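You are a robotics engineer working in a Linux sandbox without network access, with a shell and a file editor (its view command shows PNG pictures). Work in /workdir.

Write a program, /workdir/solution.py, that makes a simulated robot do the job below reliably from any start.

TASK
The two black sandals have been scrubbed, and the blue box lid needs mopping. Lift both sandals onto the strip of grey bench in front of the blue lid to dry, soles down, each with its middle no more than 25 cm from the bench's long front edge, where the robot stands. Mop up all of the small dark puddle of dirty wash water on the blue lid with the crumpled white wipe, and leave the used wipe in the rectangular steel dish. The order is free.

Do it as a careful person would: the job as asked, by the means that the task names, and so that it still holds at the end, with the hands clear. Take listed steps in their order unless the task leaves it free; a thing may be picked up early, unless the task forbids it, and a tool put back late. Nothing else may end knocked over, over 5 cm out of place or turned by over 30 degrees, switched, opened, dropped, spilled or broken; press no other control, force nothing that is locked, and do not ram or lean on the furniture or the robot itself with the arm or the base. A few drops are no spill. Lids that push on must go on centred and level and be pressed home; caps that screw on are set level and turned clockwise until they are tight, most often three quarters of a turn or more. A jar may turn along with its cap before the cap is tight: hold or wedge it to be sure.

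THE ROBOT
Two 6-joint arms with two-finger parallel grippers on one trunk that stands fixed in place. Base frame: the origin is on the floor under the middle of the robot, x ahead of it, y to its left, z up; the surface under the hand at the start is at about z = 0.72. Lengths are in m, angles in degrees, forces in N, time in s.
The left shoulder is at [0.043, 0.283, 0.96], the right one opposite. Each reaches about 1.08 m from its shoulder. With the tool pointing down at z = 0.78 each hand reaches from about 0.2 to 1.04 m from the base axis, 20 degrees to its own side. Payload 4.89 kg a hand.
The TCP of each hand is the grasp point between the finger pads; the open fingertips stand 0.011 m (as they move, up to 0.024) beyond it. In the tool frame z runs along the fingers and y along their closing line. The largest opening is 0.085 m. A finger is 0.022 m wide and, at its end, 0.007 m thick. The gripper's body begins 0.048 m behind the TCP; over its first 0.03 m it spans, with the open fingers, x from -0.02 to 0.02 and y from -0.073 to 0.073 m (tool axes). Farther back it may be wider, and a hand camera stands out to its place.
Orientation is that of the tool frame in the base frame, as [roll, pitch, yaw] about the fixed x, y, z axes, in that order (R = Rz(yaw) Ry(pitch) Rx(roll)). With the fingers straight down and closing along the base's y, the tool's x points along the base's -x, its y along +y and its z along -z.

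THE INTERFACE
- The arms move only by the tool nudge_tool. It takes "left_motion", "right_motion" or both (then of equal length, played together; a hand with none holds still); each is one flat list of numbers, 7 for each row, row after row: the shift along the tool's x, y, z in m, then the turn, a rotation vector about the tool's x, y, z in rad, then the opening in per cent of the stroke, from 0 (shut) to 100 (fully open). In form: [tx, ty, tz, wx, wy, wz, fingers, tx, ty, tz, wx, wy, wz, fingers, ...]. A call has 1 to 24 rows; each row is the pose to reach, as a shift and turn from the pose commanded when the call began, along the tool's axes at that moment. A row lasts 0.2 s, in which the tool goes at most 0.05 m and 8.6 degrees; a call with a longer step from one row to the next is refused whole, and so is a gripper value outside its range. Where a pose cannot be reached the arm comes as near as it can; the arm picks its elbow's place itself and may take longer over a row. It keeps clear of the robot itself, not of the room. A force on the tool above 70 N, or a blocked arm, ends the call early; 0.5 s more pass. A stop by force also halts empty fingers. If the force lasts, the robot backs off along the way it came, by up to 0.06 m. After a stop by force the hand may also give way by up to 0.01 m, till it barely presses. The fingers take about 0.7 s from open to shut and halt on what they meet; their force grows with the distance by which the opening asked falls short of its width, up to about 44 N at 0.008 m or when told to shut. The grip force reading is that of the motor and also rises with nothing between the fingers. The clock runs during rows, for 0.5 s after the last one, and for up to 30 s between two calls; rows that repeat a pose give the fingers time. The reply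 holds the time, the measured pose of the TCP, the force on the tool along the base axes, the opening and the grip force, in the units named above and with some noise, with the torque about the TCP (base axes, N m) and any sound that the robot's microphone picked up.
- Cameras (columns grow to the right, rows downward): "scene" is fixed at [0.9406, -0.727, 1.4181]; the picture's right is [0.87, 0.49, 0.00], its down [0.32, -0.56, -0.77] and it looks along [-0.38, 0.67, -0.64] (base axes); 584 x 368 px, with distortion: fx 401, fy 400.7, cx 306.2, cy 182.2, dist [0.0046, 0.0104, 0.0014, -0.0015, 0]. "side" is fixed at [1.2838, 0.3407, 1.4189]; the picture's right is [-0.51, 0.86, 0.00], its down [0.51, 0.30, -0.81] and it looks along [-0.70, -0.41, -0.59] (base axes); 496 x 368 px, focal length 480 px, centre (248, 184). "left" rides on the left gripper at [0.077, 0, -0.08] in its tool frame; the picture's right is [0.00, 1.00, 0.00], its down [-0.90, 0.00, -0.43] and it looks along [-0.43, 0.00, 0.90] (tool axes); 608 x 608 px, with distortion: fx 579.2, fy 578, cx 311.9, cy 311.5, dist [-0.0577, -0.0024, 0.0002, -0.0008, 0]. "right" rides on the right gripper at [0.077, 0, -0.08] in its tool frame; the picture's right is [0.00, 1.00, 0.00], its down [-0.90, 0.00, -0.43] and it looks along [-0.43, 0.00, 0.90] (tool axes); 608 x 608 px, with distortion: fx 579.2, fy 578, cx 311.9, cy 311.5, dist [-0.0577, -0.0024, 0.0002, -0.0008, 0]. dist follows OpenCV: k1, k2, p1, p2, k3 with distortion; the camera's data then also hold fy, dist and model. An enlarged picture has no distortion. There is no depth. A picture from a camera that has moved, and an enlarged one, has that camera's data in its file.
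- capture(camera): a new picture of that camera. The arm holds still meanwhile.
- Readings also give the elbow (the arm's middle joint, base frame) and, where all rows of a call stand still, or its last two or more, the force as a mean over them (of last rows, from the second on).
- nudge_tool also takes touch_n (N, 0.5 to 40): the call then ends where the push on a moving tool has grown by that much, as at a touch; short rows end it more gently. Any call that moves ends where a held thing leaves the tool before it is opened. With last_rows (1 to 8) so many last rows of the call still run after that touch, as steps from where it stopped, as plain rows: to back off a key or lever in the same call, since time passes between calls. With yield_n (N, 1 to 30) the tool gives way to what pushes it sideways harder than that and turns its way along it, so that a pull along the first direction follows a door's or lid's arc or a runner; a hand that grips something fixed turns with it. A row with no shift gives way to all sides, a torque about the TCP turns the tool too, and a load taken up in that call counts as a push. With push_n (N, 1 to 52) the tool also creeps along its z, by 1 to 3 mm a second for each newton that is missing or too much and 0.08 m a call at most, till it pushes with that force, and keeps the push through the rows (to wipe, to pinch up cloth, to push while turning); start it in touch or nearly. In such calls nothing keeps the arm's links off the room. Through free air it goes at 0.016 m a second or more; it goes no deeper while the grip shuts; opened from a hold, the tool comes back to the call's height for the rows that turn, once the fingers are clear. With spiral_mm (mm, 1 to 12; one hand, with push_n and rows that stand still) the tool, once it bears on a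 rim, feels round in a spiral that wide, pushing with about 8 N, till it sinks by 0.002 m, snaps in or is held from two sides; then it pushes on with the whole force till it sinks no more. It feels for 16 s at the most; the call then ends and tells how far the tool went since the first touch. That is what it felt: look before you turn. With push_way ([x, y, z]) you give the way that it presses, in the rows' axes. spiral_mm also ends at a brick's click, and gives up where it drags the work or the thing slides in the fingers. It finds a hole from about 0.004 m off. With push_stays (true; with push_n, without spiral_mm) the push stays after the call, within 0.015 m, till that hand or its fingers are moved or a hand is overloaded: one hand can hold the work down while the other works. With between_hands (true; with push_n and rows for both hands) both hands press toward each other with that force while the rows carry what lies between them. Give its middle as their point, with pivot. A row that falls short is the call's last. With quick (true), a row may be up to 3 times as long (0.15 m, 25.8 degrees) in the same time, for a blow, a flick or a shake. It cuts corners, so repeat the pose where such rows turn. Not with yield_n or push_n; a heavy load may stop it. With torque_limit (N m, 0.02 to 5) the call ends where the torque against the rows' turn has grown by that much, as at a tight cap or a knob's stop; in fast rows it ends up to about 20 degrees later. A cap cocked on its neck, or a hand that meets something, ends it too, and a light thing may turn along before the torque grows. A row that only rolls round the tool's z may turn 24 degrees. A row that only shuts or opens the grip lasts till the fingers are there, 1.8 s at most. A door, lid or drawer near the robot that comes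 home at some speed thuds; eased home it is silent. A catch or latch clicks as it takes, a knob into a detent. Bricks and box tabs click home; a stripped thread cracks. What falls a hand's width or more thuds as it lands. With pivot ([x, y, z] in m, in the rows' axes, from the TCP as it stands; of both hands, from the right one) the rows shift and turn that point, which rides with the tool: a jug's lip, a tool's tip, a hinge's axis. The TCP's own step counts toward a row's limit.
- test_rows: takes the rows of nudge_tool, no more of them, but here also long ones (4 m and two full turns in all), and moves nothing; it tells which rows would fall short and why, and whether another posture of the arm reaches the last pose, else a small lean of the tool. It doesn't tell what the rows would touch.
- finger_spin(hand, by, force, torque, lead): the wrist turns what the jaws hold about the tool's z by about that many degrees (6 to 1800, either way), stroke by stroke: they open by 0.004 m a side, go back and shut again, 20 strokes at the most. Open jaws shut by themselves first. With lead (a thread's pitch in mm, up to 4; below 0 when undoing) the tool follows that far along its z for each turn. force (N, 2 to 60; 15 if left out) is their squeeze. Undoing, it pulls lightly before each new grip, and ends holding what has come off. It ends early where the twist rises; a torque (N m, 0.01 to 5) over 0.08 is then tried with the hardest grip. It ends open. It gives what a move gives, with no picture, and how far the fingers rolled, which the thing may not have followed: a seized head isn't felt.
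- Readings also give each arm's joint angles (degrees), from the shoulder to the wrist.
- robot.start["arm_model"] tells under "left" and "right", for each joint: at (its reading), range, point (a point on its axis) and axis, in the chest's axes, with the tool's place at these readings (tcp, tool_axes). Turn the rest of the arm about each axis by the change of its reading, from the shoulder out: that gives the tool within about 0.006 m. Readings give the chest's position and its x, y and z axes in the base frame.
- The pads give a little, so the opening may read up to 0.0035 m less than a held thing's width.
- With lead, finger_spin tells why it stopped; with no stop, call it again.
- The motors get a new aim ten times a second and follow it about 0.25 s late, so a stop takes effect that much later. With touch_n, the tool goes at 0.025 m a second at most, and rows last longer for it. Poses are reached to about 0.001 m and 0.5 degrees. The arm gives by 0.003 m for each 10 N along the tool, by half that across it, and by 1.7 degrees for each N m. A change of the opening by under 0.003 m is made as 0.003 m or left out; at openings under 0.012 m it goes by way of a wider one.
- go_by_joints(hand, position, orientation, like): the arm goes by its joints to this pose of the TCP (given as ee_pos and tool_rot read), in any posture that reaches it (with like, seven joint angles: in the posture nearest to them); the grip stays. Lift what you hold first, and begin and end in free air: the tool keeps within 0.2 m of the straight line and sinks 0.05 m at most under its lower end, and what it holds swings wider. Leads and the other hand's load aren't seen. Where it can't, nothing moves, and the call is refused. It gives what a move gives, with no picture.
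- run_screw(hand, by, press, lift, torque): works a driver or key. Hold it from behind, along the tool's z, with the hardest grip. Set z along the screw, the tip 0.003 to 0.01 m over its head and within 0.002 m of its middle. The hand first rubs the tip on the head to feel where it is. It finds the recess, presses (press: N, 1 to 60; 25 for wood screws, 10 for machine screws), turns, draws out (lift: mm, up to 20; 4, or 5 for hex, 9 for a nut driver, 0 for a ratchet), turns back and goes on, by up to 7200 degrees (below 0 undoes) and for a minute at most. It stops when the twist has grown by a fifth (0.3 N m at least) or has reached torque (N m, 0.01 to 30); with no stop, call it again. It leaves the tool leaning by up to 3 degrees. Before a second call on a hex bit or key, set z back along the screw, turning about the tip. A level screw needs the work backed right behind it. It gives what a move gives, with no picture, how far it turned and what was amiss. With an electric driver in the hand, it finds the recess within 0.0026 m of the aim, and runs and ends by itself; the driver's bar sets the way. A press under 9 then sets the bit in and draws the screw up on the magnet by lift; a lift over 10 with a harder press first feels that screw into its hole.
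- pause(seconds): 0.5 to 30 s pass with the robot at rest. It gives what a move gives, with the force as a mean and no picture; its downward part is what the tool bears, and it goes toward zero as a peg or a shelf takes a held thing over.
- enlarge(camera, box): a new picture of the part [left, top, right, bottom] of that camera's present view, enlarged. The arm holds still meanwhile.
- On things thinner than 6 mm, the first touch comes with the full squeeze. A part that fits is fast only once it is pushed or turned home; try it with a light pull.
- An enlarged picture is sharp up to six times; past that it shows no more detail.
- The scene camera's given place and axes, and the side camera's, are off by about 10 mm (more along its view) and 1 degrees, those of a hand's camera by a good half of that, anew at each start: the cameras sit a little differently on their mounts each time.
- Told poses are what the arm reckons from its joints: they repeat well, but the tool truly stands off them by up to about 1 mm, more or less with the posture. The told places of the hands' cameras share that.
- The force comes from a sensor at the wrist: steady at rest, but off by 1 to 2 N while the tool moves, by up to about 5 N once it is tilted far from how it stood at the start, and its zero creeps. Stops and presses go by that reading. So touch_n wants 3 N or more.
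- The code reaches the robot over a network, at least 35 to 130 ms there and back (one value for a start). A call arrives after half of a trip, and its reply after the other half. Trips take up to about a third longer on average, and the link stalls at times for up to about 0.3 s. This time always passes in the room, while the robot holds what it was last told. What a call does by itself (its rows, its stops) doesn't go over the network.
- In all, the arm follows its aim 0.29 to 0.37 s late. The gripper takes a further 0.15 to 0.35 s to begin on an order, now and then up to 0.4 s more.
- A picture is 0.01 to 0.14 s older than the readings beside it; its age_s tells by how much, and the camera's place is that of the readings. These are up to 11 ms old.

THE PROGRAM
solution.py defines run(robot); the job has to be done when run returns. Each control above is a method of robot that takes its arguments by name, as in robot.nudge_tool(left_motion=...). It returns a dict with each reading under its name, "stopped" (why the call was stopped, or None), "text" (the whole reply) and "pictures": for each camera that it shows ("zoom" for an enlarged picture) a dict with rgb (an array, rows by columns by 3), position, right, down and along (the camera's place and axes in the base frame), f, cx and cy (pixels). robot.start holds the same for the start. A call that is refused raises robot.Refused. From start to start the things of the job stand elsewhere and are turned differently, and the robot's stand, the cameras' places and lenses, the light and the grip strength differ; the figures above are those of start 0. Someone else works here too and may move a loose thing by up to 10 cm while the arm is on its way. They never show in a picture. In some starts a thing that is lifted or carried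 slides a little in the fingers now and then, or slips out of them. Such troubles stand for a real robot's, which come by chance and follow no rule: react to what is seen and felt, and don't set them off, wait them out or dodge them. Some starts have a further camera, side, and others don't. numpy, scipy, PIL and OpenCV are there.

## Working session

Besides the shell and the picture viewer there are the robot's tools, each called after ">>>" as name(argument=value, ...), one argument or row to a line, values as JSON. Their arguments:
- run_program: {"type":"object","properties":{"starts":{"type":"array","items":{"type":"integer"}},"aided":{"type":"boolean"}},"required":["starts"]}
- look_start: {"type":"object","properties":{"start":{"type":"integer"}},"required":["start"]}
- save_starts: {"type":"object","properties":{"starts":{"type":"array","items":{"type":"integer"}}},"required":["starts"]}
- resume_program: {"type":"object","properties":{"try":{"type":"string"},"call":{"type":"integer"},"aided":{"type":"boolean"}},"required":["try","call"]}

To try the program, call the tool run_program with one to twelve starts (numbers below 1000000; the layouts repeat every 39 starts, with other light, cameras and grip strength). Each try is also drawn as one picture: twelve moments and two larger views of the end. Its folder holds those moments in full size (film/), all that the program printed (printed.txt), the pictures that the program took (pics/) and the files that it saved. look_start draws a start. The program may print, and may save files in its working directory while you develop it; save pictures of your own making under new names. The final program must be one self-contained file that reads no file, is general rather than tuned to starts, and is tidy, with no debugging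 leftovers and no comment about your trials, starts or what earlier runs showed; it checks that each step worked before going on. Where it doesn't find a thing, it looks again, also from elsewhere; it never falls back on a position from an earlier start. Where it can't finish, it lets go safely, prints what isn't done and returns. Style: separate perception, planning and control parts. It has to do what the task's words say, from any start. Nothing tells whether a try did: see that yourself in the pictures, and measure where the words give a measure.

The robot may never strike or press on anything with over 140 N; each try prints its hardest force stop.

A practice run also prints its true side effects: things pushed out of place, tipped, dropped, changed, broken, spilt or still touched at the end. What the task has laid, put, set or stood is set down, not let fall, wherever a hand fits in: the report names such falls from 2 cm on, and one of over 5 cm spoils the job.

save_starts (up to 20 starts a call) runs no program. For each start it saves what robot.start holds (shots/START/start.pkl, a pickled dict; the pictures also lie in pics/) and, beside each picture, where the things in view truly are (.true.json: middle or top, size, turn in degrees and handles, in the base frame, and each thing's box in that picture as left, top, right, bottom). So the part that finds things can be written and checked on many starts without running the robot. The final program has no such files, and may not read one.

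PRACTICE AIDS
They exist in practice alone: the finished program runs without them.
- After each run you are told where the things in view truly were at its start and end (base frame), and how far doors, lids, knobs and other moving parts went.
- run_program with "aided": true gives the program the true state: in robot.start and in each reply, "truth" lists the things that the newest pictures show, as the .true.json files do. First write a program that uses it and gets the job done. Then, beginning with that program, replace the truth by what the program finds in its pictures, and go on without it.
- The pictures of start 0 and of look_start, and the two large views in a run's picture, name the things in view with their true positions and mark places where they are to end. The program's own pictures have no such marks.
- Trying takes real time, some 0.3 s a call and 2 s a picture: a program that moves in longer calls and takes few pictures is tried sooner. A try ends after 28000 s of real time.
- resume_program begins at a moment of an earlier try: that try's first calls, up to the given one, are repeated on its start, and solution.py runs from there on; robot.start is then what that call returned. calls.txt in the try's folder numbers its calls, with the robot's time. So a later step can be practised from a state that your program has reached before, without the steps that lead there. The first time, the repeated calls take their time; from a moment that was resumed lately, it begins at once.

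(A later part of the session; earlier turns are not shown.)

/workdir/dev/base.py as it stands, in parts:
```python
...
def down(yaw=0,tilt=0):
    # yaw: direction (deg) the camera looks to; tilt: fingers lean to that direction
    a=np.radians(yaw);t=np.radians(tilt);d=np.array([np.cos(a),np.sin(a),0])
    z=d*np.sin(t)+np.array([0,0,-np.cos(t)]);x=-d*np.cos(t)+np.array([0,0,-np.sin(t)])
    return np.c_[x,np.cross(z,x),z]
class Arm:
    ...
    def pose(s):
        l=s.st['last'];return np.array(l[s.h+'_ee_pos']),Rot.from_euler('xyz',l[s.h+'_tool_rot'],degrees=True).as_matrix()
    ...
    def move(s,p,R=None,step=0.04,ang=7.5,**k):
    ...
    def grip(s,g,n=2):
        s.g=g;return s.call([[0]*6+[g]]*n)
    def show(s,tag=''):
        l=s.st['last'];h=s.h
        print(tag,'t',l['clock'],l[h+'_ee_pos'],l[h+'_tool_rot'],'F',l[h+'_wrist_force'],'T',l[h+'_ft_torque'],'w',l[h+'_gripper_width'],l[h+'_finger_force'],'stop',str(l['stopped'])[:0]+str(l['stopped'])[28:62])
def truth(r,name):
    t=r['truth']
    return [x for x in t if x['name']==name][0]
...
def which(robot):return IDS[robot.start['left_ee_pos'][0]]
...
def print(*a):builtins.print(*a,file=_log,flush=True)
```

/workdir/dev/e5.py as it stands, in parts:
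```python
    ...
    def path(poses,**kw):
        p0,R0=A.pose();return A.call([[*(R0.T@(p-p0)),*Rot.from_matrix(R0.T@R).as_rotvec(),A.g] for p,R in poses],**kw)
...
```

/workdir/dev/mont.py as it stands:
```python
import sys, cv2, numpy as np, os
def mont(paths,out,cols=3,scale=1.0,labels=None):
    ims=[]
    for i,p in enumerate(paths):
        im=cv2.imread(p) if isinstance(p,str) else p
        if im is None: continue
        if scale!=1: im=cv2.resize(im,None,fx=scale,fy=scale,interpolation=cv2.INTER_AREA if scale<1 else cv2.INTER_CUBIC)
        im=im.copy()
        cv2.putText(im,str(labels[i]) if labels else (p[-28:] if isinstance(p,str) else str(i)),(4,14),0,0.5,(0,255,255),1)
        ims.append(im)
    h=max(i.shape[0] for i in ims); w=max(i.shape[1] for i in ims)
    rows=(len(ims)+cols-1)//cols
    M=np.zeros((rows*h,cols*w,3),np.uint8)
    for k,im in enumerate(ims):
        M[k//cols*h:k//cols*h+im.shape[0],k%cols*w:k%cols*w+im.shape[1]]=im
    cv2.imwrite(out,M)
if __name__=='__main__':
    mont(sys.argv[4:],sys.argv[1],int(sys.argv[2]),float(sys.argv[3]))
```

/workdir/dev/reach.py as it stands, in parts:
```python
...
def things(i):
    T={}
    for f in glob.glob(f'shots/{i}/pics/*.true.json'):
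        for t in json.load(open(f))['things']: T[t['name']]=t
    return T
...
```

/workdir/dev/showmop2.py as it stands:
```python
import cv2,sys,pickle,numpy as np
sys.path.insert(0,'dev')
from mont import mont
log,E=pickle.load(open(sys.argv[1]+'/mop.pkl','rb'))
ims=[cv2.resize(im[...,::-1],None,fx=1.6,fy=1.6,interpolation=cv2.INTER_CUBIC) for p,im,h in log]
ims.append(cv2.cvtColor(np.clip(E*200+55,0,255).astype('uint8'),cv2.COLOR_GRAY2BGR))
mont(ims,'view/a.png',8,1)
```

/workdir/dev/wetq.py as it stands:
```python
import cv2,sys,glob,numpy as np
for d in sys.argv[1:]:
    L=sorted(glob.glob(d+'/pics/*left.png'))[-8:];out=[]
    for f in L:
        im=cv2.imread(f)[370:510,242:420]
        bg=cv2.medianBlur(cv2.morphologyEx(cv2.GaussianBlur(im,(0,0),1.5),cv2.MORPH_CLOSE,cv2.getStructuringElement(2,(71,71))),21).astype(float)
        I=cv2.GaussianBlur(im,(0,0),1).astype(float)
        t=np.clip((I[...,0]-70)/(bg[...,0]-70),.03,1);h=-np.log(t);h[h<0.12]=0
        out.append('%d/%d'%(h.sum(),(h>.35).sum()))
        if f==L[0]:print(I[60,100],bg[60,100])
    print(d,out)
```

>>> resume_program(
  try="009_start0",
  call=13,
)

```text
start 0: the program ran to its end; ended at 336 s after 185 calls; force stops 0; side effects: wipe is still touched; picture: runs/016_start0/film.png
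truly, at the start (base frame, m): black right sandal middle [0.716, 0.209, 0.76], turned 136.0 degrees; bench front top [0.378, 0.12, 0.72], turned -90.0 degrees; black left sandal middle [0.901, -0.095, 0.76], turned 173.0 degrees; white wipe middle [0.759, -0.385, 0.731], its own corners [[0.755, -0.305, 0.727], [0.687, -0.45, 0.722], [0.801, -0.483, 0.72], [0.78, -0.311, 0.725]], 61% lying open; steel dish for used swabs middle [0.364, -0.24, 0.729], turned 131.0 degrees; steel pump dish middle [0.93, 0.192, 0.815], slid to -0.0 (shut 0.0, open 0.006); steel pump collar middle [0.93, 0.192, 0.768], turned -81.0 degrees; pale blue toothbrush middle [0.72, 0.4, 0.727], turned 0.0 degrees; cotton swab middle [0.868, 0.339, 0.747], turned -74.0 degrees; cotton swab middle [0.867, 0.334, 0.741], turned -66.0 degrees; cotton swab middle [0.865, 0.345, 0.743], turned -99.0 degrees; cotton swab middle [0.87, 0.344, 0.743], turned -99.0 degrees; cotton swab middle [0.871, 0.336, 0.741], turned -66.0 degrees; cotton swab middle [0.871, 0.33, 0.735], turned -51.0 degrees; cotton swab middle [0.876, 0.347, 0.746], turned -99.0 degrees; cotton swab middle [0.875, 0.34, 0.741], turned -66.0 degrees
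truly, at the end (base frame, m): black right sandal middle [0.716, 0.209, 0.76], turned 136.0 degrees; black left sandal middle [0.901, -0.095, 0.76], turned 173.0 degrees; white wipe middle [0.679, -0.101, 0.776], its own corners [[0.664, -0.029, 0.777], [0.628, -0.157, 0.759], [0.738, -0.174, 0.76], [0.69, -0.036, 0.777]], 38% lying open; steel dish for used swabs middle [0.364, -0.24, 0.729], turned 131.0 degrees; pale blue toothbrush middle [0.72, 0.4, 0.727], turned 0.0 degrees; steel pump dish middle [0.93, 0.192, 0.815], slid to -0.0 (shut 0.0, open 0.006); steel pump collar middle [0.93, 0.192, 0.768], turned -81.0 degrees; white bowl middle [0.918, 0.08, 0.75], turned -90.0 degrees; clear swab tub middle [0.885, 0.342, 0.755], turned -90.0 degrees; glass pump bottle middle [0.93, 0.192, 0.76], turned -81.0 degrees
truly, parts that move: steel pump dish slides from 0 (shut) to 6 (open) mm: -0 at the start, -0 to -0 on the way, -0 at the end
```

```bash
cd /workdir && cat runs/016_start0/log.txt; python3 dev/showmop2.py runs/016_start0
```

```text
0 [-0.006  0.     0.   ] 1815 1841 39.2
1 [-0.009  0.032  0.   ] 1911 2056 49.7
2 [-0.026  0.04   0.   ] 1459 1644 60.2
3 [-0.033  0.053  0.   ] 1331 1433 70.7
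4 [-0.038  0.055  0.   ] 1139 1278 81.2
5 [-0.032  0.046  0.   ] 1079 1218 91.8
6 [-0.046  0.009  0.   ] 909 1037 101.9
7 [-0.028  0.027  0.   ] 673 731 112.2
8 [-0.026  0.023  0.   ] 568 571 122.3
9 [-0.013  0.053  0.   ] 392 404 132.8
10 [0.009 0.007 0.   ] 312 226 143.1
11 [-0.007 -0.012  0.   ] 261 197 152.8
12 [-0.045  0.026  0.   ] 232 177 163.3
13 [-0.05   0.027  0.   ] 188 134 174.3
14 [-0.042  0.02   0.   ] 134 67 184.8
15 [-0.009 -0.003  0.   ] 105 22 194.9
16 [-0.045  0.012  0.   ] 110 21 205.0
17 [-0.006  0.012  0.   ] 91 0 215.1
18 [-0.05  0.    0.  ] 104 3 225.5
19 [-0.043 -0.008  0.   ] 94 3 235.6
20 [-0.045  0.006  0.   ] 76 1 245.9
21 [-0.051 -0.031  0.   ] 74 0 255.7
22 [-0.011  0.012  0.   ] 59 0 265.8
23 [-0.054 -0.011  0.   ] 69 0 275.9
24 [-0.048  0.003  0.   ] 70 0 286.0
25 [-0.042 -0.002  0.   ] 68 0 296.1
26 [-0.046 -0.033  0.   ] 73 0 305.8
27 [-0.041 -0.001  0.   ] 64 0 315.9
28 [-0.051 -0.006  0.   ] 73 0 326.1
29 [-0.015 -0.03   0.   ] 76 0 335.8
```

View /workdir/view/a.png

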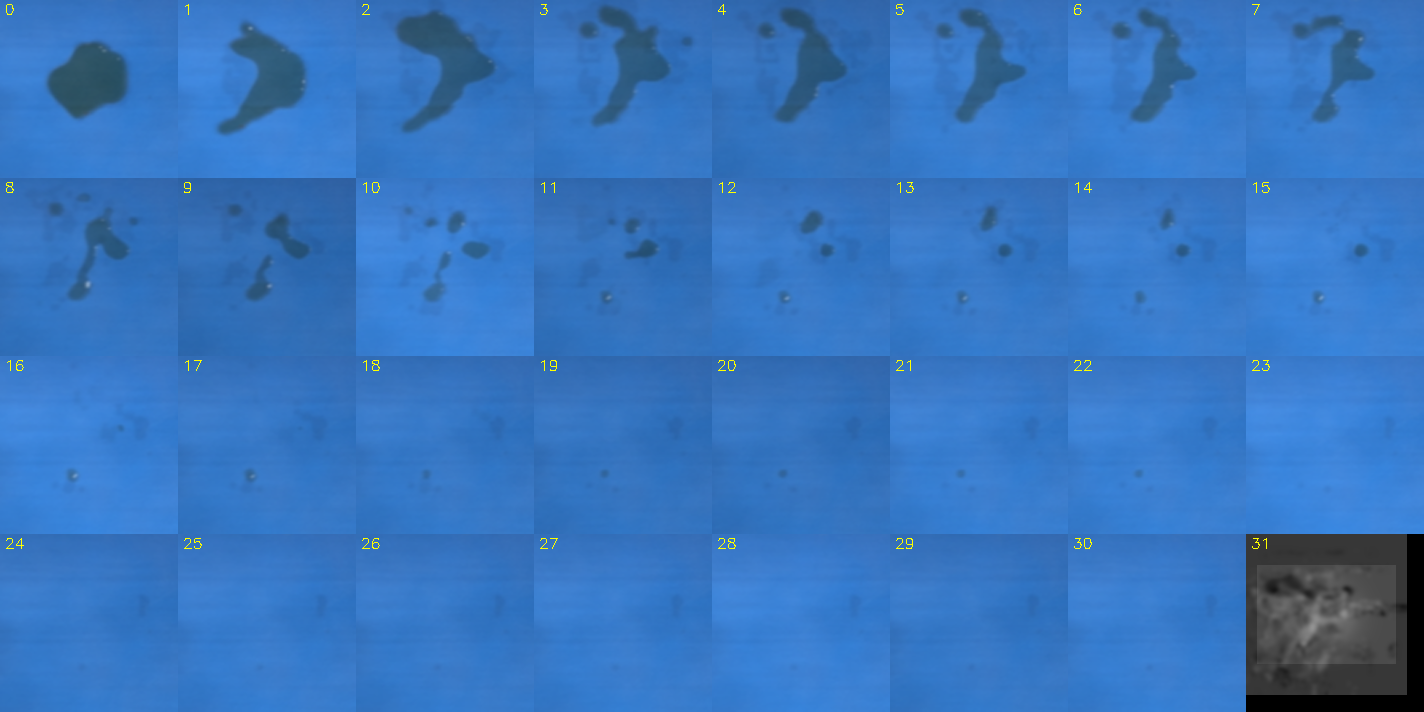

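```bash
cd /workdir && ls -la --time-style=full-iso dev/e[7-9].py dev/e1[0-3].py dev/wetq.py | cut -c30-; for d in runs/009* runs/01*; do stat -c '%y %n' $d/film.png; done; ls -la --time-style=full-iso runs/016_start0/pics | sed -n '4,14p' | cut -c30-
```

```text
 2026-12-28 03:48:15.687426696 +0000 dev/e10.py
 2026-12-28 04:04:47.953301789 +0000 dev/e11.py
 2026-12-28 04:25:55.864993870 +0000 dev/e12.py
 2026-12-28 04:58:17.849483524 +0000 dev/e13.py
 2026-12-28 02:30:16.792741302 +0000 dev/e7.py
 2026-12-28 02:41:03.948969224 +0000 dev/e8.py
 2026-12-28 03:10:50.865344475 +0000 dev/e9.py
 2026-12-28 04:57:47.027631519 +0000 dev/wetq.py
1970-01-01 00:00:00.000000000 +0000 runs/009_start0/film.png
1970-01-01 00:00:00.000000000 +0000 runs/010_start0/film.png
1970-01-01 00:00:00.000000000 +0000 runs/011_start0/film.png
1970-01-01 00:00:00.000000000 +0000 runs/012_start0/film.png
1970-01-01 00:00:00.000000000 +0000 runs/013_start0/film.png
1970-01-01 00:00:00.000000000 +0000 runs/014_start0/film.png
1970-01-01 00:00:00.000000000 +0000 runs/015_start0/film.png
1970-01-01 00:00:00.000000000 +0000 runs/016_start0/film.png
78 1970-01-01 00:00:00.000000000 +0000 022_left.json
07 1970-01-01 00:00:00.000000000 +0000 022_left.png
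78 1970-01-01 00:00:00.000000000 +0000 029_left.json
81 1970-01-01 00:00:00.000000000 +0000 029_left.png
78 1970-01-01 00:00:00.000000000 +0000 037_left.json
19 1970-01-01 00:00:00.000000000 +0000 037_left.png
77 1970-01-01 00:00:00.000000000 +0000 044_left.json
51 1970-01-01 00:00:00.000000000 +0000 044_left.png
78 1970-01-01 00:00:00.000000000 +0000 052_left.json
22 1970-01-01 00:00:00.000000000 +0000 052_left.png
78 1970-01-01 00:00:00.000000000 +0000 059_left.json
```

```bash
cd /workdir && python3 -c "
import sys;sys.path.insert(0,'dev')
from reach import things
import numpy as np
for i in range(26):
    T=things(i);w=T.get('white wipe');d=T['steel dish for used swabs'];b=T['bench front']['top'];o=np.array(b[:2])-[.378,.12]
    l=T['black left sandal'];r=T['black right sandal']
    print(i,o.round(2),'W',(np.array(w['centre'][:2])-o).round(3),w['top_z'],w['lies_open'],(np.array(w['own_corners'])[:,:2]-w['centre'][:2]).round(2).tolist(),'D',(np.array(d['centre'][:2])-o).round(2),d['yaw'],'L',(np.array(l['centre'][:2])-o).round(2),l['yaw'],'R',(np.array(r['centre'][:2])-o).round(2),r['yaw'])
"
```

```text
0 [0. 0.] W [ 0.759 -0.385] 0.75 0.61 [[-0.0, 0.08], [-0.07, -0.06], [0.04, -0.1], [0.02, 0.07]] D [ 0.36 -0.24] 131.0 L [ 0.9 -0.1] 173.0 R [0.72 0.21] 136.0
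1 [0.   0.05] W [ 0.759 -0.385] 0.75 0.61 [[-0.0, 0.08], [-0.07, -0.06], [0.04, -0.1], [0.02, 0.07]] D [ 0.44 -0.44] 103.0 L [ 0.88 -0.07] -141.0 R [0.72 0.21] 136.0
2 [0.05 0.1 ] W [ 0.759 -0.385] 0.75 0.61 [[-0.0, 0.08], [-0.07, -0.06], [0.04, -0.1], [0.02, 0.07]] D [ 0.51 -0.5 ] -22.0 L [ 0.9  -0.07] -162.0 R [0.72 0.21] 136.0
3 [0.05 0.1 ] W [ 0.759 -0.385] 0.75 0.61 [[-0.0, 0.08], [-0.07, -0.06], [0.04, -0.1], [0.02, 0.07]] D [ 0.46 -0.25] -150.0 L [ 0.93 -0.15] 128.0 R [0.72 0.21] 136.0
4 [0.   0.05] W [ 0.759 -0.385] 0.75 0.61 [[-0.0, 0.08], [-0.07, -0.06], [0.04, -0.1], [0.02, 0.07]] D [ 0.58 -0.4 ] 153.0 L [ 0.89 -0.1 ] -166.0 R [0.72 0.21] 136.0
5 [0.  0.1] W [ 0.759 -0.385] 0.75 0.61 [[-0.0, 0.08], [-0.07, -0.06], [0.04, -0.1], [0.02, 0.07]] D [ 0.38 -0.21] -6.0 L [ 0.91 -0.08] -25.0 R [0.72 0.21] 136.0
6 [0.   0.05] W [ 0.759 -0.385] 0.75 0.61 [[-0.0, 0.08], [-0.07, -0.06], [0.04, -0.1], [0.02, 0.07]] D [ 0.45 -0.25] -54.0 L [ 0.89 -0.09] 163.0 R [0.72 0.21] 136.0
7 [0.   0.05] W [ 0.759 -0.385] 0.75 0.61 [[-0.0, 0.08], [-0.07, -0.06], [0.04, -0.1], [0.02, 0.07]] D [ 0.58 -0.33] 49.0 L [ 0.84 -0.09] 26.0 R [0.72 0.21] 136.0
8 [0.   0.05] W [ 0.759 -0.385] 0.75 0.62 [[-0.0, 0.08], [-0.07, -0.07], [0.04, -0.1], [0.02, 0.07]] D [ 0.66 -0.3 ] 173.0 L [ 0.81 -0.11] -6.0 R [0.72 0.21] 136.0
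9 [0. 0.] W [ 0.759 -0.385] 0.75 0.61 [[-0.0, 0.08], [-0.07, -0.06], [0.04, -0.1], [0.02, 0.07]] D [ 0.5  -0.28] 48.0 L [ 0.96 -0.14] -43.0 R [0.72 0.21] 136.0
10 [0.05 0.1 ] W [ 0.759 -0.385] 0.75 0.61 [[-0.0, 0.08], [-0.07, -0.06], [0.04, -0.1], [0.02, 0.07]] D [ 0.43 -0.46] 73.0 L [ 0.9  -0.07] -175.0 R [0.72 0.21] 136.0
11 [0.   0.05] W [ 0.759 -0.385] 0.75 0.61 [[-0.0, 0.08], [-0.07, -0.06], [0.04, -0.1], [0.02, 0.07]] D [ 0.46 -0.52] 44.0 L [ 0.9  -0.12] 175.0 R [0.72 0.21] 136.0
12 [0. 0.] W [ 0.759 -0.385] 0.75 0.61 [[-0.0, 0.08], [-0.07, -0.06], [0.04, -0.1], [0.02, 0.07]] D [ 0.57 -0.51] 18.0 L [ 0.93 -0.25] 114.0 R [0.72 0.21] 136.0
13 [0. 0.] W [ 0.759 -0.385] 0.75 0.61 [[-0.0, 0.08], [-0.07, -0.06], [0.04, -0.1], [0.02, 0.07]] D [ 0.55 -0.46] 12.0 L [ 0.84 -0.08] -155.0 R [0.72 0.21] 136.0
14 [0.   0.05] W [ 0.759 -0.385] 0.75 0.61 [[-0.0, 0.08], [-0.07, -0.06], [0.04, -0.1], [0.02, 0.07]] D [ 0.49 -0.33] 138.0 L [ 0.9  -0.11] 172.0 R [0.72 0.21] 136.0
15 [0.   0.05] W [ 0.759 -0.385] 0.75 0.61 [[-0.0, 0.08], [-0.07, -0.06], [0.04, -0.1], [0.02, 0.07]] D [ 0.52 -0.49] 39.0 L [ 0.87 -0.08] 146.0 R [0.72 0.21] 136.0
16 [0.  0.1] W [ 0.759 -0.385] 0.75 0.61 [[-0.0, 0.08], [-0.07, -0.06], [0.04, -0.1], [0.02, 0.07]] D [ 0.4  -0.31] -133.0 L [ 0.91 -0.09] 168.0 R [0.72 0.21] 136.0
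17 [0.  0.1] W [ 0.759 -0.385] 0.75 0.61 [[-0.0, 0.08], [-0.07, -0.06], [0.04, -0.1], [0.02, 0.07]] D [ 0.51 -0.36] -48.0 L [ 0.91 -0.14] 119.0 R [0.73 0.22] -92.0
18 [0.   0.05] W [ 0.759 -0.385] 0.75 0.61 [[-0.0, 0.08], [-0.07, -0.06], [0.04, -0.1], [0.02, 0.07]] D [ 0.5  -0.15] -156.0 L [ 0.9  -0.06] 141.0 R [0.72 0.21] 136.0
19 [0.   0.05] W [ 0.759 -0.385] 0.75 0.61 [[-0.0, 0.08], [-0.07, -0.06], [0.04, -0.1], [0.02, 0.07]] D [ 0.46 -0.12] -14.0 L [ 0.91 -0.1 ] 166.0 R [0.72 0.21] 136.0
20 [0.   0.05] W [ 0.759 -0.385] 0.75 0.61 [[-0.0, 0.08], [-0.07, -0.06], [0.04, -0.1], [0.02, 0.07]] D [ 0.62 -0.34] 18.0 L [ 0.91 -0.08] -4.0 R [0.72 0.21] 136.0
21 [0. 0.] W [ 0.759 -0.385] 0.75 0.61 [[-0.0, 0.08], [-0.07, -0.06], [0.04, -0.1], [0.02, 0.07]] D [ 0.42 -0.14] 152.0 L [ 0.81 -0.07] -93.0 R [0.72 0.21] 136.0
22 [0.05 0.05] W [ 0.759 -0.385] 0.75 0.61 [[-0.0, 0.08], [-0.07, -0.06], [0.04, -0.1], [0.02, 0.07]] D [ 0.46 -0.39] -58.0 L [ 0.88 -0.09] -170.0 R [0.72 0.21] 136.0
23 [0.05 0.1 ] W [ 0.759 -0.385] 0.75 0.61 [[-0.0, 0.08], [-0.07, -0.06], [0.04, -0.1], [0.02, 0.07]] D [ 0.36 -0.32] -16.0 L [ 0.89 -0.1 ] -9.0 R [0.72 0.21] 136.0
24 [0. 0.] W [ 0.759 -0.385] 0.75 0.61 [[-0.0, 0.08], [-0.07, -0.06], [0.04, -0.1], [0.02, 0.07]] D [ 0.55 -0.29] 141.0 L [ 0.88 -0.08] -170.0 R [0.72 0.21] 136.0
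25 [0.   0.05] W [ 0.759 -0.385] 0.75 0.61 [[-0.0, 0.08], [-0.07, -0.06], [0.04, -0.1], [0.02, 0.07]] D [ 0.44 -0.34] 150.0 L [ 0.95 -0.12] 90.0 R [0.72 0.21] 136.0
```

```bash
cd /workdir && cat > dev/e14.py <<'EOF'
def run(robot):
    st={'last':robot.start};k=which(robot)
    A=Arm(robot,'right',st);B=Arm(robot,'left',st);Z=np.array([0,0,1.])
    def T():
        t=truth(st['last'],'white wipe');return t
    def D():return truth(st['last'],'steel dish for used swabs')
    def rep(tag):
        t=T();d=D();Y=Rot.from_euler('z',d['yaw'],degrees=True).as_matrix();c=np.array([*d['centre'][:2],.72])
        print(tag,st['last']['clock'],'c',(np.array(t['centre'])-c)@Y,'top',t['top_z'],'open',t['lies_open'],((np.array(t['own_corners'])-c)@Y).round(3).tolist(),d['centre'],d['yaw'],d['tilt'],st['last']['right_gripper_width'])
    def pinch(p,R,g,z0=.72):
        A.g=g;A.move([p[0],p[1],.79],R);A.move([p[0],p[1],z0+.022],R,step=.02)
        A.move([p[0],p[1],z0],R,step=.005,touch_n=4);A.show('touch')
        st['last']=robot.nudge_tool(right_motion=[v for gg in(g*.66,g*.33,0,0) for v in [0]*6+[gg]],push_n=4);A.g=0;A.show('shut')
    def near(y,ref,per=180):return (y-ref+per/2)%per-per/2+ref
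    def photo(tag):
        p,R=A.pose();A.move([p[0],p[1],.83],R,step=.03);yaw=np.degrees(np.arctan2(-R[1,0],-R[0,0]));a=np.radians(yaw)
        A.g=100;A.move([c[0]+.035*np.cos(a),c[1]+.035*np.sin(a),.88],down(yaw,-15));robot.capture(camera='right');robot.capture(camera='left');rep(tag)
    w=np.array(T()['centre']);d=D();c=np.array(d['centre'])
    B.move([c[0],c[1]+.33,.85],down(-90,30))
    yaw0={24:81,6:81,9:-9,14:-9}[k];g={24:100,6:70,9:100,14:100}[k]
    ax=np.array([np.cos(np.radians(81)),np.sin(np.radians(81)),0])
    pinch(w+ax*{24:-.005,6:-.03,9:-.01,14:-.01}[k],down(yaw0),g)
    p=A.pose()[0];A.move(p+Z*.07,down(yaw0));rep('held')
    yaw=near(d['yaw']+(90 if k==9 else 0),yaw0);R=down(yaw);u=-R[:,0]
    q=c-u*(.025 if k==6 else 0)
    A.move([q[0],q[1],.815],R);robot.capture(camera='left');A.move([q[0],q[1],.755],R,step=.02);A.move([q[0],q[1],.74],R,step=.005,touch_n=4);A.show('dish');rep('in')
    A.grip(25,3);photo('released')
    if k in(24,6):
        R=down(yaw-90);A.move([c[0],c[1],.83],R);pinch(c,R,100,.722);rep('gathered');A.grip(20,3);photo('released2')
    else:
        A.g=0;A.move([c[0],c[1],.81],R);A.move([c[0],c[1],.74],R,step=.01,touch_n=6);A.show('press');photo('pressed')
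EOF
cat dev/base.py dev/e14.py > solution.py
```

```text
(no output)
```

>>> run_program(
  starts=[24,6,9,14],
  aided=true,
)

```text
start 24: the program ran to its end; ended at 49 s after 25 calls; force stops 0; side effects: none; picture: runs/017_start24/film.png
truly, at the start (base frame, m): black right sandal middle [0.716, 0.209, 0.76], turned 136.0 degrees; bench front top [0.378, 0.12, 0.72], turned -90.0 degrees; black left sandal middle [0.885, -0.075, 0.76], turned -170.0 degrees; white wipe middle [0.759, -0.385, 0.731], its own corners [[0.755, -0.305, 0.727], [0.687, -0.45, 0.722], [0.801, -0.483, 0.72], [0.78, -0.311, 0.725]], 61% lying open; steel dish for used swabs middle [0.548, -0.294, 0.729], turned 141.0 degrees; pale blue toothbrush middle [0.72, 0.4, 0.727], turned 0.0 degrees; cotton swab middle [0.868, 0.339, 0.747], turned -74.0 degrees; cotton swab middle [0.865, 0.345, 0.743], turned -99.0 degrees; cotton swab middle [0.867, 0.334, 0.741], turned -66.0 degrees; cotton swab middle [0.87, 0.344, 0.743], turned -99.0 degrees; cotton swab middle [0.871, 0.336, 0.741], turned -66.0 degrees; cotton swab middle [0.876, 0.347, 0.746], turned -99.0 degrees; cotton swab middle [0.867, 0.349, 0.738], turned -112.0 degrees; cotton swab middle [0.875, 0.34, 0.741], turned -66.0 degrees; steel pump dish middle [0.93, 0.192, 0.815], slid to -0.0 (shut 0.0, open 0.006); cotton swab middle [0.871, 0.33, 0.735], turned -51.0 degrees
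truly, at the end (base frame, m): black right sandal middle [0.716, 0.209, 0.76], turned 136.0 degrees; bench front top [0.378, 0.12, 0.72], turned -90.0 degrees; black left sandal middle [0.885, -0.075, 0.76], turned -170.0 degrees; white wipe middle [0.548, -0.285, 0.742], its own corners [[0.534, -0.228, 0.748], [0.538, -0.348, 0.741], [0.592, -0.272, 0.744], [0.56, -0.23, 0.745]], 21% lying open; steel dish for used swabs middle [0.548, -0.294, 0.729], turned 141.0 degrees; cream brush cup middle [0.61, -0.62, 0.768], turned -90.0 degrees; white bowl middle [0.918, 0.08, 0.75], turned -90.0 degrees; steel pump dish middle [0.93, 0.192, 0.815], slid to -0.0 (shut 0.0, open 0.006); steel pump collar middle [0.93, 0.192, 0.768], turned -81.0 degrees; glass pump bottle middle [0.93, 0.192, 0.76], turned -81.0 degrees; pale blue toothbrush middle [0.72, 0.4, 0.727], turned 0.0 degrees
truly, parts that move: steel pump dish slides from 0 (shut) to 6 (open) mm: -0 at the start, -0 to -0 on the way, -0 at the end

start 6: the program ran to its end; ended at 52 s after 25 calls; force stops 0; side effects: none; picture: runs/017_start6/film.png
truly, at the start (base frame, m): black right sandal middle [0.716, 0.259, 0.76], turned 136.0 degrees; bench front top [0.378, 0.17, 0.72], turned -90.0 degrees; black left sandal middle [0.89, -0.044, 0.76], turned 163.0 degrees; white wipe middle [0.759, -0.335, 0.731], its own corners [[0.755, -0.255, 0.727], [0.687, -0.4, 0.722], [0.801, -0.433, 0.72], [0.78, -0.261, 0.725]], 61% lying open; steel dish for used swabs middle [0.453, -0.202, 0.729], turned -54.0 degrees; pale blue toothbrush middle [0.72, 0.45, 0.727], turned 0.0 degrees; cotton swab middle [0.868, 0.389, 0.747], turned -74.0 degrees; cotton swab middle [0.865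, 0.395, 0.743], turned -99.0 degrees; cotton swab middle [0.867, 0.384, 0.741], turned -66.0 degrees; cotton swab middle [0.87, 0.394, 0.743], turned -99.0 degrees; cotton swab middle [0.871, 0.386, 0.741], turned -66.0 degrees; cotton swab middle [0.876, 0.397, 0.746], turned -99.0 degrees; cotton swab middle [0.867, 0.399, 0.738], turned -112.0 degrees; cotton swab middle [0.875, 0.39, 0.741], turned -66.0 degrees; cotton swab middle [0.871, 0.38, 0.735], turned -51.0 degrees; cotton swab middle [0.881, 0.398, 0.746], turned -99.0 degrees
truly, at the end (base frame, m): black right sandal middle [0.716, 0.259, 0.76], turned 136.0 degrees; bench front top [0.378, 0.17, 0.72], turned -90.0 degrees; black left sandal middle [0.89, -0.044, 0.76], turned 163.0 degrees; white wipe middle [0.453, -0.192, 0.742], its own corners [[0.445, -0.137, 0.742], [0.456, -0.248, 0.751], [0.472, -0.223, 0.739], [0.469, -0.14, 0.744]], 19% lying open; steel dish for used swabs middle [0.453, -0.202, 0.729], turned -54.0 degrees; yellow hand brush middle [0.44, 0.55, 0.732], turned -90.0 degrees; cream brush cup middle [0.61, -0.57, 0.768], turned -90.0 degrees; pale blue toothbrush middle [0.72, 0.45, 0.727], turned 0.0 degrees

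start 9: the program ran to its end; ended at 34 s after 21 calls; force stops 0; side effects: none; picture: runs/017_start9/film.png
truly, at the start (base frame, m): black right sandal middle [0.716, 0.209, 0.76], turned 136.0 degrees; bench front top [0.378, 0.12, 0.72], turned -90.0 degrees; black left sandal middle [0.96, -0.142, 0.76], turned -43.0 degrees; white wipe middle [0.759, -0.385, 0.731], its own corners [[0.755, -0.305, 0.727], [0.687, -0.45, 0.722], [0.801, -0.483, 0.72], [0.78, -0.311, 0.725]], 61% lying open; steel dish for used swabs middle [0.504, -0.277, 0.729], turned 48.0 degrees; pale blue toothbrush middle [0.72, 0.4, 0.727], turned 0.0 degrees
truly, at the end (base frame, m): black right sandal middle [0.716, 0.209, 0.76], turned 136.0 degrees; bench front top [0.378, 0.12, 0.72], turned -90.0 degrees; black left sandal middle [0.96, -0.142, 0.76], turned -43.0 degrees; white wipe middle [0.507, -0.271, 0.742], its own corners [[0.515, -0.202, 0.751], [0.446, -0.311, 0.761], [0.546, -0.328, 0.759], [0.534, -0.211, 0.748]], 33% lying open; steel dish for used swabs middle [0.504, -0.277, 0.729], turned 48.0 degrees; cream brush cup middle [0.61, -0.62, 0.768], turned -90.0 degrees; white bowl middle [0.918, 0.08, 0.75], turned -90.0 degrees; pale blue toothbrush middle [0.72, 0.4, 0.727], turned 0.0 degrees; sponge middle [0.75, -0.66, 0.736]; steel pump dish middle [0.93, 0.192, 0.815], slid to -0.0 (shut 0.0, open 0.006)
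truly, parts that move: steel pump dish slides from 0 (shut) to 6 (open) mm: -0 at the start, -0 to -0 on the way, -0 at the end

start 14: the program ran to its end; ended at 33 s after 21 calls; force stops 0; side effects: none; picture: runs/017_start14/film.png
truly, at the start (base frame, m): black right sandal middle [0.716, 0.259, 0.76], turned 136.0 degrees; bench front top [0.378, 0.17, 0.72], turned -90.0 degrees; black left sandal middle [0.899, -0.058, 0.76], turned 172.0 degrees; white wipe middle [0.759, -0.335, 0.731], its own corners [[0.755, -0.255, 0.727], [0.687, -0.4, 0.722], [0.801, -0.433, 0.72], [0.78, -0.261, 0.725]], 61% lying open; steel dish for used swabs middle [0.487, -0.284, 0.729], turned 138.0 degrees; steel pump dish middle [0.93, 0.242, 0.815], slid to -0.0 (shut 0.0, open 0.006); steel pump collar middle [0.93, 0.242, 0.768], turned -81.0 degrees; pale blue toothbrush middle [0.72, 0.45, 0.727], turned 0.0 degrees; cotton swab middle [0.868, 0.389, 0.747], turned -74.0 degrees; cotton swab middle [0.867, 0.384, 0.741], turned -66.0 degrees; cotton swab middle [0.865, 0.395, 0.743], turned -99.0 degrees; cotton swab middle [0.871, 0.386, 0.741], turned -66.0 degrees; cream brush cup middle [0.61, -0.57, 0.768], turned -90.0 degrees; cotton swab middle [0.87, 0.394, 0.743], turned -99.0 degrees; glass pump bottle middle [0.93, 0.242, 0.76], turned -81.0 degrees; cotton swab middle [0.876, 0.397, 0.746], turned -99.0 degrees
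truly, at the end (base frame, m): black right sandal middle [0.716, 0.259, 0.76], turned 136.0 degrees; bench front top [0.378, 0.17, 0.72], turned -90.0 degrees; black left sandal middle [0.899, -0.058, 0.76], turned 172.0 degrees; white wipe middle [0.486, -0.281, 0.74], its own corners [[0.493, -0.224, 0.753], [0.431, -0.284, 0.726], [0.508, -0.347, 0.732], [0.515, -0.231, 0.747]], 26% lying open; steel dish for used swabs middle [0.487, -0.284, 0.729], turned 138.0 degrees; cream brush cup middle [0.61, -0.57, 0.768], turned -90.0 degrees; sponge middle [0.75, -0.61, 0.736]
truly, parts that move: steel pump dish slides from 0 (shut) to 6 (open) mm: -0 at the start, -0 to -0 on the way, -0 at the end
```

```bash
cd /workdir; for k in 24 6 9 14; do echo == $k; cut -c1-260 runs/017_start$k/log.txt; done; python3 dev/mont.py view/a.png 5 0.55 $(for k in 24 6 9 14; do ls runs/017_start$k/pics/*.png | grep -v /000_; done)
```

```text
== 24
touch t 9.0 [0.758, -0.3902, 0.7311] [180.0, 0.0, -98.9] F [-0.1, 0.2, 1.4] T [-0.01, 0.03, -0.01] w 0.0853 0.6 stop ): the force on the tool changed b
shut t 17.1 [0.7584, -0.3902, 0.7442] [-179.7, -0.1, -98.9] F [0.3, 0.6, 3.7] T [-0.01, 0.03, 0.0] w 0.0024 4.7 stop 
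held 18.1 c [-0.2177 -0.0617  0.087 ] top 0.836 open 0.25 [[-0.161, -0.109, 0.077], [-0.218, 0.012, 0.091], [-0.3, -0.023, 0.081], [-0.187, -0.12, 0.077]] [0.548, -0.294, 0.729] 141.0 0 0.0024
dish t 23.4 [0.5487, -0.2943, 0.7487] [180.0, 0.3, -39.3] F [0.5, 0.4, 1.0] T [-0.05, 0.07, -0.02] w 0.0024 4.1 stop ): the force on the tool changed b
in 23.4 c [ 0.0066 -0.005   0.025 ] top 0.774 open 0.25 [[0.083, -0.006, 0.023], [-0.06, 0.038, 0.027], [-0.071, -0.043, 0.022], [0.067, -0.029, 0.02]] [0.548, -0.294, 0.729] 141.0 0 0.0024
released 27.9 c [ 0.0129 -0.0127  0.027 ] top 0.772 open 0.31 [[0.084, -0.04, 0.023], [-0.034, 0.051, 0.029], [-0.073, -0.034, 0.023], [0.062, -0.056, 0.02]] [0.548, -0.294, 0.729] 141.0 0 0.0848
touch t 34.9 [0.5481, -0.2939, 0.7356] [-179.6, 0.0, -128.9] F [0.6, -0.1, 2.0] T [0.07, 0.11, 0.0] w 0.0853 0.7 stop ): the force on the tool changed b
shut t 43.1 [0.5478, -0.294, 0.7486] [-179.9, 0.2, -128.9] F [0.5, -0.5, 2.3] T [0.04, 0.07, -0.02] w 0.0036 7.9 stop 
gathered 43.1 c [ 0.0093 -0.0067  0.019 ] top 0.761 open 0.18 [[0.056, -0.028, 0.018], [-0.015, 0.046, 0.021], [-0.018, -0.046, 0.024], [0.041, -0.049, 0.022]] [0.548, -0.294, 0.729] 141.0 0 0.0036
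released2 48.4 c [ 0.0057 -0.007   0.022 ] top 0.763 open 0.21 [[0.052, -0.042, 0.028], [-0.026, 0.048, 0.021], [-0.02, -0.045, 0.024], [0.031, -0.057, 0.025]] [0.548, -0.294, 0.729] 141.0 0 0.0853
== 6
touch t 8.5 [0.7551, -0.3647, 0.74] [-180.0, 0.0, -99.2] F [0.4, -0.7, 1.9] T [0.1, 0.01, 0.01] w 0.0592 0.1 stop ): the force on the tool changed b
shut t 20.8 [0.7554, -0.3646, 0.7451] [-179.9, 0.0, -98.8] F [-0.7, -0.1, 4.9] T [0.0, 0.08, -0.01] w 0.0019 12.7 stop 
held 21.8 c [0.2867 0.165  0.08  ] top 0.824 open 0.33 [[0.218, 0.195, 0.076], [0.313, 0.095, 0.082], [0.37, 0.129, 0.07], [0.237, 0.214, 0.074]] [0.453, -0.202, 0.729] -54.0 0 0.0019
dish t 26.9 [0.4683, -0.2222, 0.7495] [-179.9, -0.2, -54.2] F [0.6, -0.7, 0.5] T [0.11, 0.1, -0.01] w 0.0019 12.3 stop ): the force on the tool changed b
in 26.9 c [-0.0043  0.0043  0.02  ] top 0.761 open 0.32 [[-0.08, 0.0, 0.025], [0.061, -0.031, 0.03], [0.069, 0.028, 0.036], [-0.069, 0.024, 0.021]] [0.453, -0.202, 0.729] -54.0 0 0.0019
released 31.6 c [-0.012   0.0124  0.021 ] top 0.762 open 0.37 [[-0.085, 0.036, 0.021], [0.038, -0.047, 0.032], [0.07, -0.001, 0.033], [-0.067, 0.056, 0.018]] [0.453, -0.202, 0.729] -54.0 0 0.0852
touch t 38.7 [0.4538, -0.2018, 0.7363] [-179.7, 0.2, -144.0] F [0.1, -0.6, 2.3] T [0.04, 0.0, -0.01] w 0.0852 0.3 stop ): the force on the tool changed b
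shut t 46.6 [0.4533, -0.2024, 0.7499] [-179.8, 0.0, -144.1] F [1.3, -0.7, 4.2] T [0.08, 0.13, -0.01] w 0.0032 14.6 stop 
gathered 46.6 c [-0.0075  0.0067  0.019 ] top 0.765 open 0.16 [[-0.054, 0.022, 0.012], [0.037, -0.029, 0.026], [0.022, 0.005, 0.019], [-0.043, 0.041, 0.017]] [0.453, -0.202, 0.729] -54.0 0 0.0032
released2 51.3 c [-0.0081  0.0059  0.022 ] top 0.767 open 0.19 [[-0.057, 0.032, 0.022], [0.039, -0.025, 0.031], [0.028, 0.003, 0.019], [-0.041, 0.049, 0.024]] [0.453, -0.202, 0.729] -54.0 0 0.0852
== 9
touch t 8.4 [0.7586, -0.3952, 0.732] [179.9, 0.2, 171.1] F [-0.6, -0.9, 1.6] T [0.09, -0.04, -0.01] w 0.0853 0.2 stop ): the force on the tool changed b
shut t 16.2 [0.7583, -0.3949, 0.7451] [179.9, -0.2, 170.8] F [-0.7, -0.8, 4.6] T [0.09, 0.01, 0.0] w 0.002 15.5 stop 
held 17.3 c [ 0.0851 -0.2679  0.08  ] top 0.835 open 0.22 [[0.119, -0.232, 0.064], [0.023, -0.256, 0.072], [0.078, -0.331, 0.073], [0.128, -0.253, 0.058]] [0.504, -0.277, 0.729] 48.0 0 0.002
dish t 21.8 [0.5046, -0.2767, 0.7491] [179.7, -0.1, 137.8] F [0.2, -0.4, 1.0] T [0.0, 0.03, 0.02] w 0.002 15.0 stop ): the force on the tool changed b
in 21.8 c [ 0.0028 -0.0016  0.02  ] top 0.77 open 0.22 [[0.049, 0.011, 0.017], [-0.042, 0.041, 0.016], [-0.033, -0.047, 0.025], [0.049, -0.011, 0.01]] [0.504, -0.277, 0.729] 48.0 0 0.002
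released 26.6 c [ 0.0056 -0.0017  0.022 ] top 0.771 open 0.27 [[0.054, 0.027, 0.015], [-0.055, 0.03, 0.014], [-0.022, -0.061, 0.026], [0.06, 0.004, 0.01]] [0.504, -0.277, 0.729] 48.0 0 0.0853
press t 31.7 [0.5048, -0.2766, 0.749] [179.8, 0.1, 137.9] F [0.0, -0.5, 1.8] T [0.05, -0.05, 0.02] w 0.0 28.2 stop ): the force on the tool changed b
pressed 34.2 c [0.0065 0.0018 0.022 ] top 0.764 open 0.33 [[0.063, 0.042, 0.031], [-0.064, 0.02, 0.041], [-0.01, -0.065, 0.039], [0.069, 0.022, 0.028]] [0.504, -0.277, 0.729] 48.0 0 0.0853
== 14
touch t 8.7 [0.7568, -0.3448, 0.7322] [-179.9, 0.0, 170.7] F [-0.6, 0.5, 1.5] T [-0.06, -0.11, 0.02] w 0.0853 0.7 stop ): the force on the tool changed b
shut t 14.0 [0.7575, -0.3448, 0.7453] [179.8, -0.2, 171.0] F [-0.8, 1.0, 3.2] T [0.04, -0.08, -0.01] w 0.0019 44.9 stop 
held 15.2 c [-0.2424 -0.1388  0.079 ] top 0.834 open 0.21 [[-0.205, -0.17, 0.062], [-0.231, -0.078, 0.074], [-0.303, -0.133, 0.075], [-0.226, -0.181, 0.056]] [0.487, -0.284, 0.729] 138.0 0 0.0019
dish t 20.1 [0.4871, -0.2845, 0.7494] [180.0, 0.0, 138.1] F [-0.6, 0.0, 1.0] T [0.01, -0.08, 0.05] w 0.0019 45.0 stop ): the force on the tool changed b
in 20.1 c [-0.0022 -0.002   0.021 ] top 0.771 open 0.21 [[0.014, -0.041, 0.028], [0.043, 0.039, 0.014], [-0.052, 0.028, 0.012], [-0.009, -0.046, 0.021]] [0.487, -0.284, 0.729] 138.0 0 0.0019
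released 24.9 c [-0.003  -0.0027  0.026 ] top 0.774 open 0.24 [[0.019, -0.049, 0.032], [0.04, 0.038, 0.009], [-0.058, 0.03, 0.014], [-0.004, -0.054, 0.026]] [0.487, -0.284, 0.729] 138.0 0 0.0849
press t 30.6 [0.4869, -0.284, 0.7491] [-179.8, 0.1, 137.9] F [-0.6, -0.1, 1.1] T [0.02, -0.1, 0.0] w 0.0 35.9 stop ): the force on the tool changed b
pressed 33.2 c [ 0.0028 -0.0016  0.02  ] top 0.766 open 0.26 [[0.036, -0.049, 0.033], [0.042, 0.037, 0.006], [-0.058, 0.033, 0.012], [0.015, -0.058, 0.027]] [0.487, -0.284, 0.729] 138.0 0 0.0853
```

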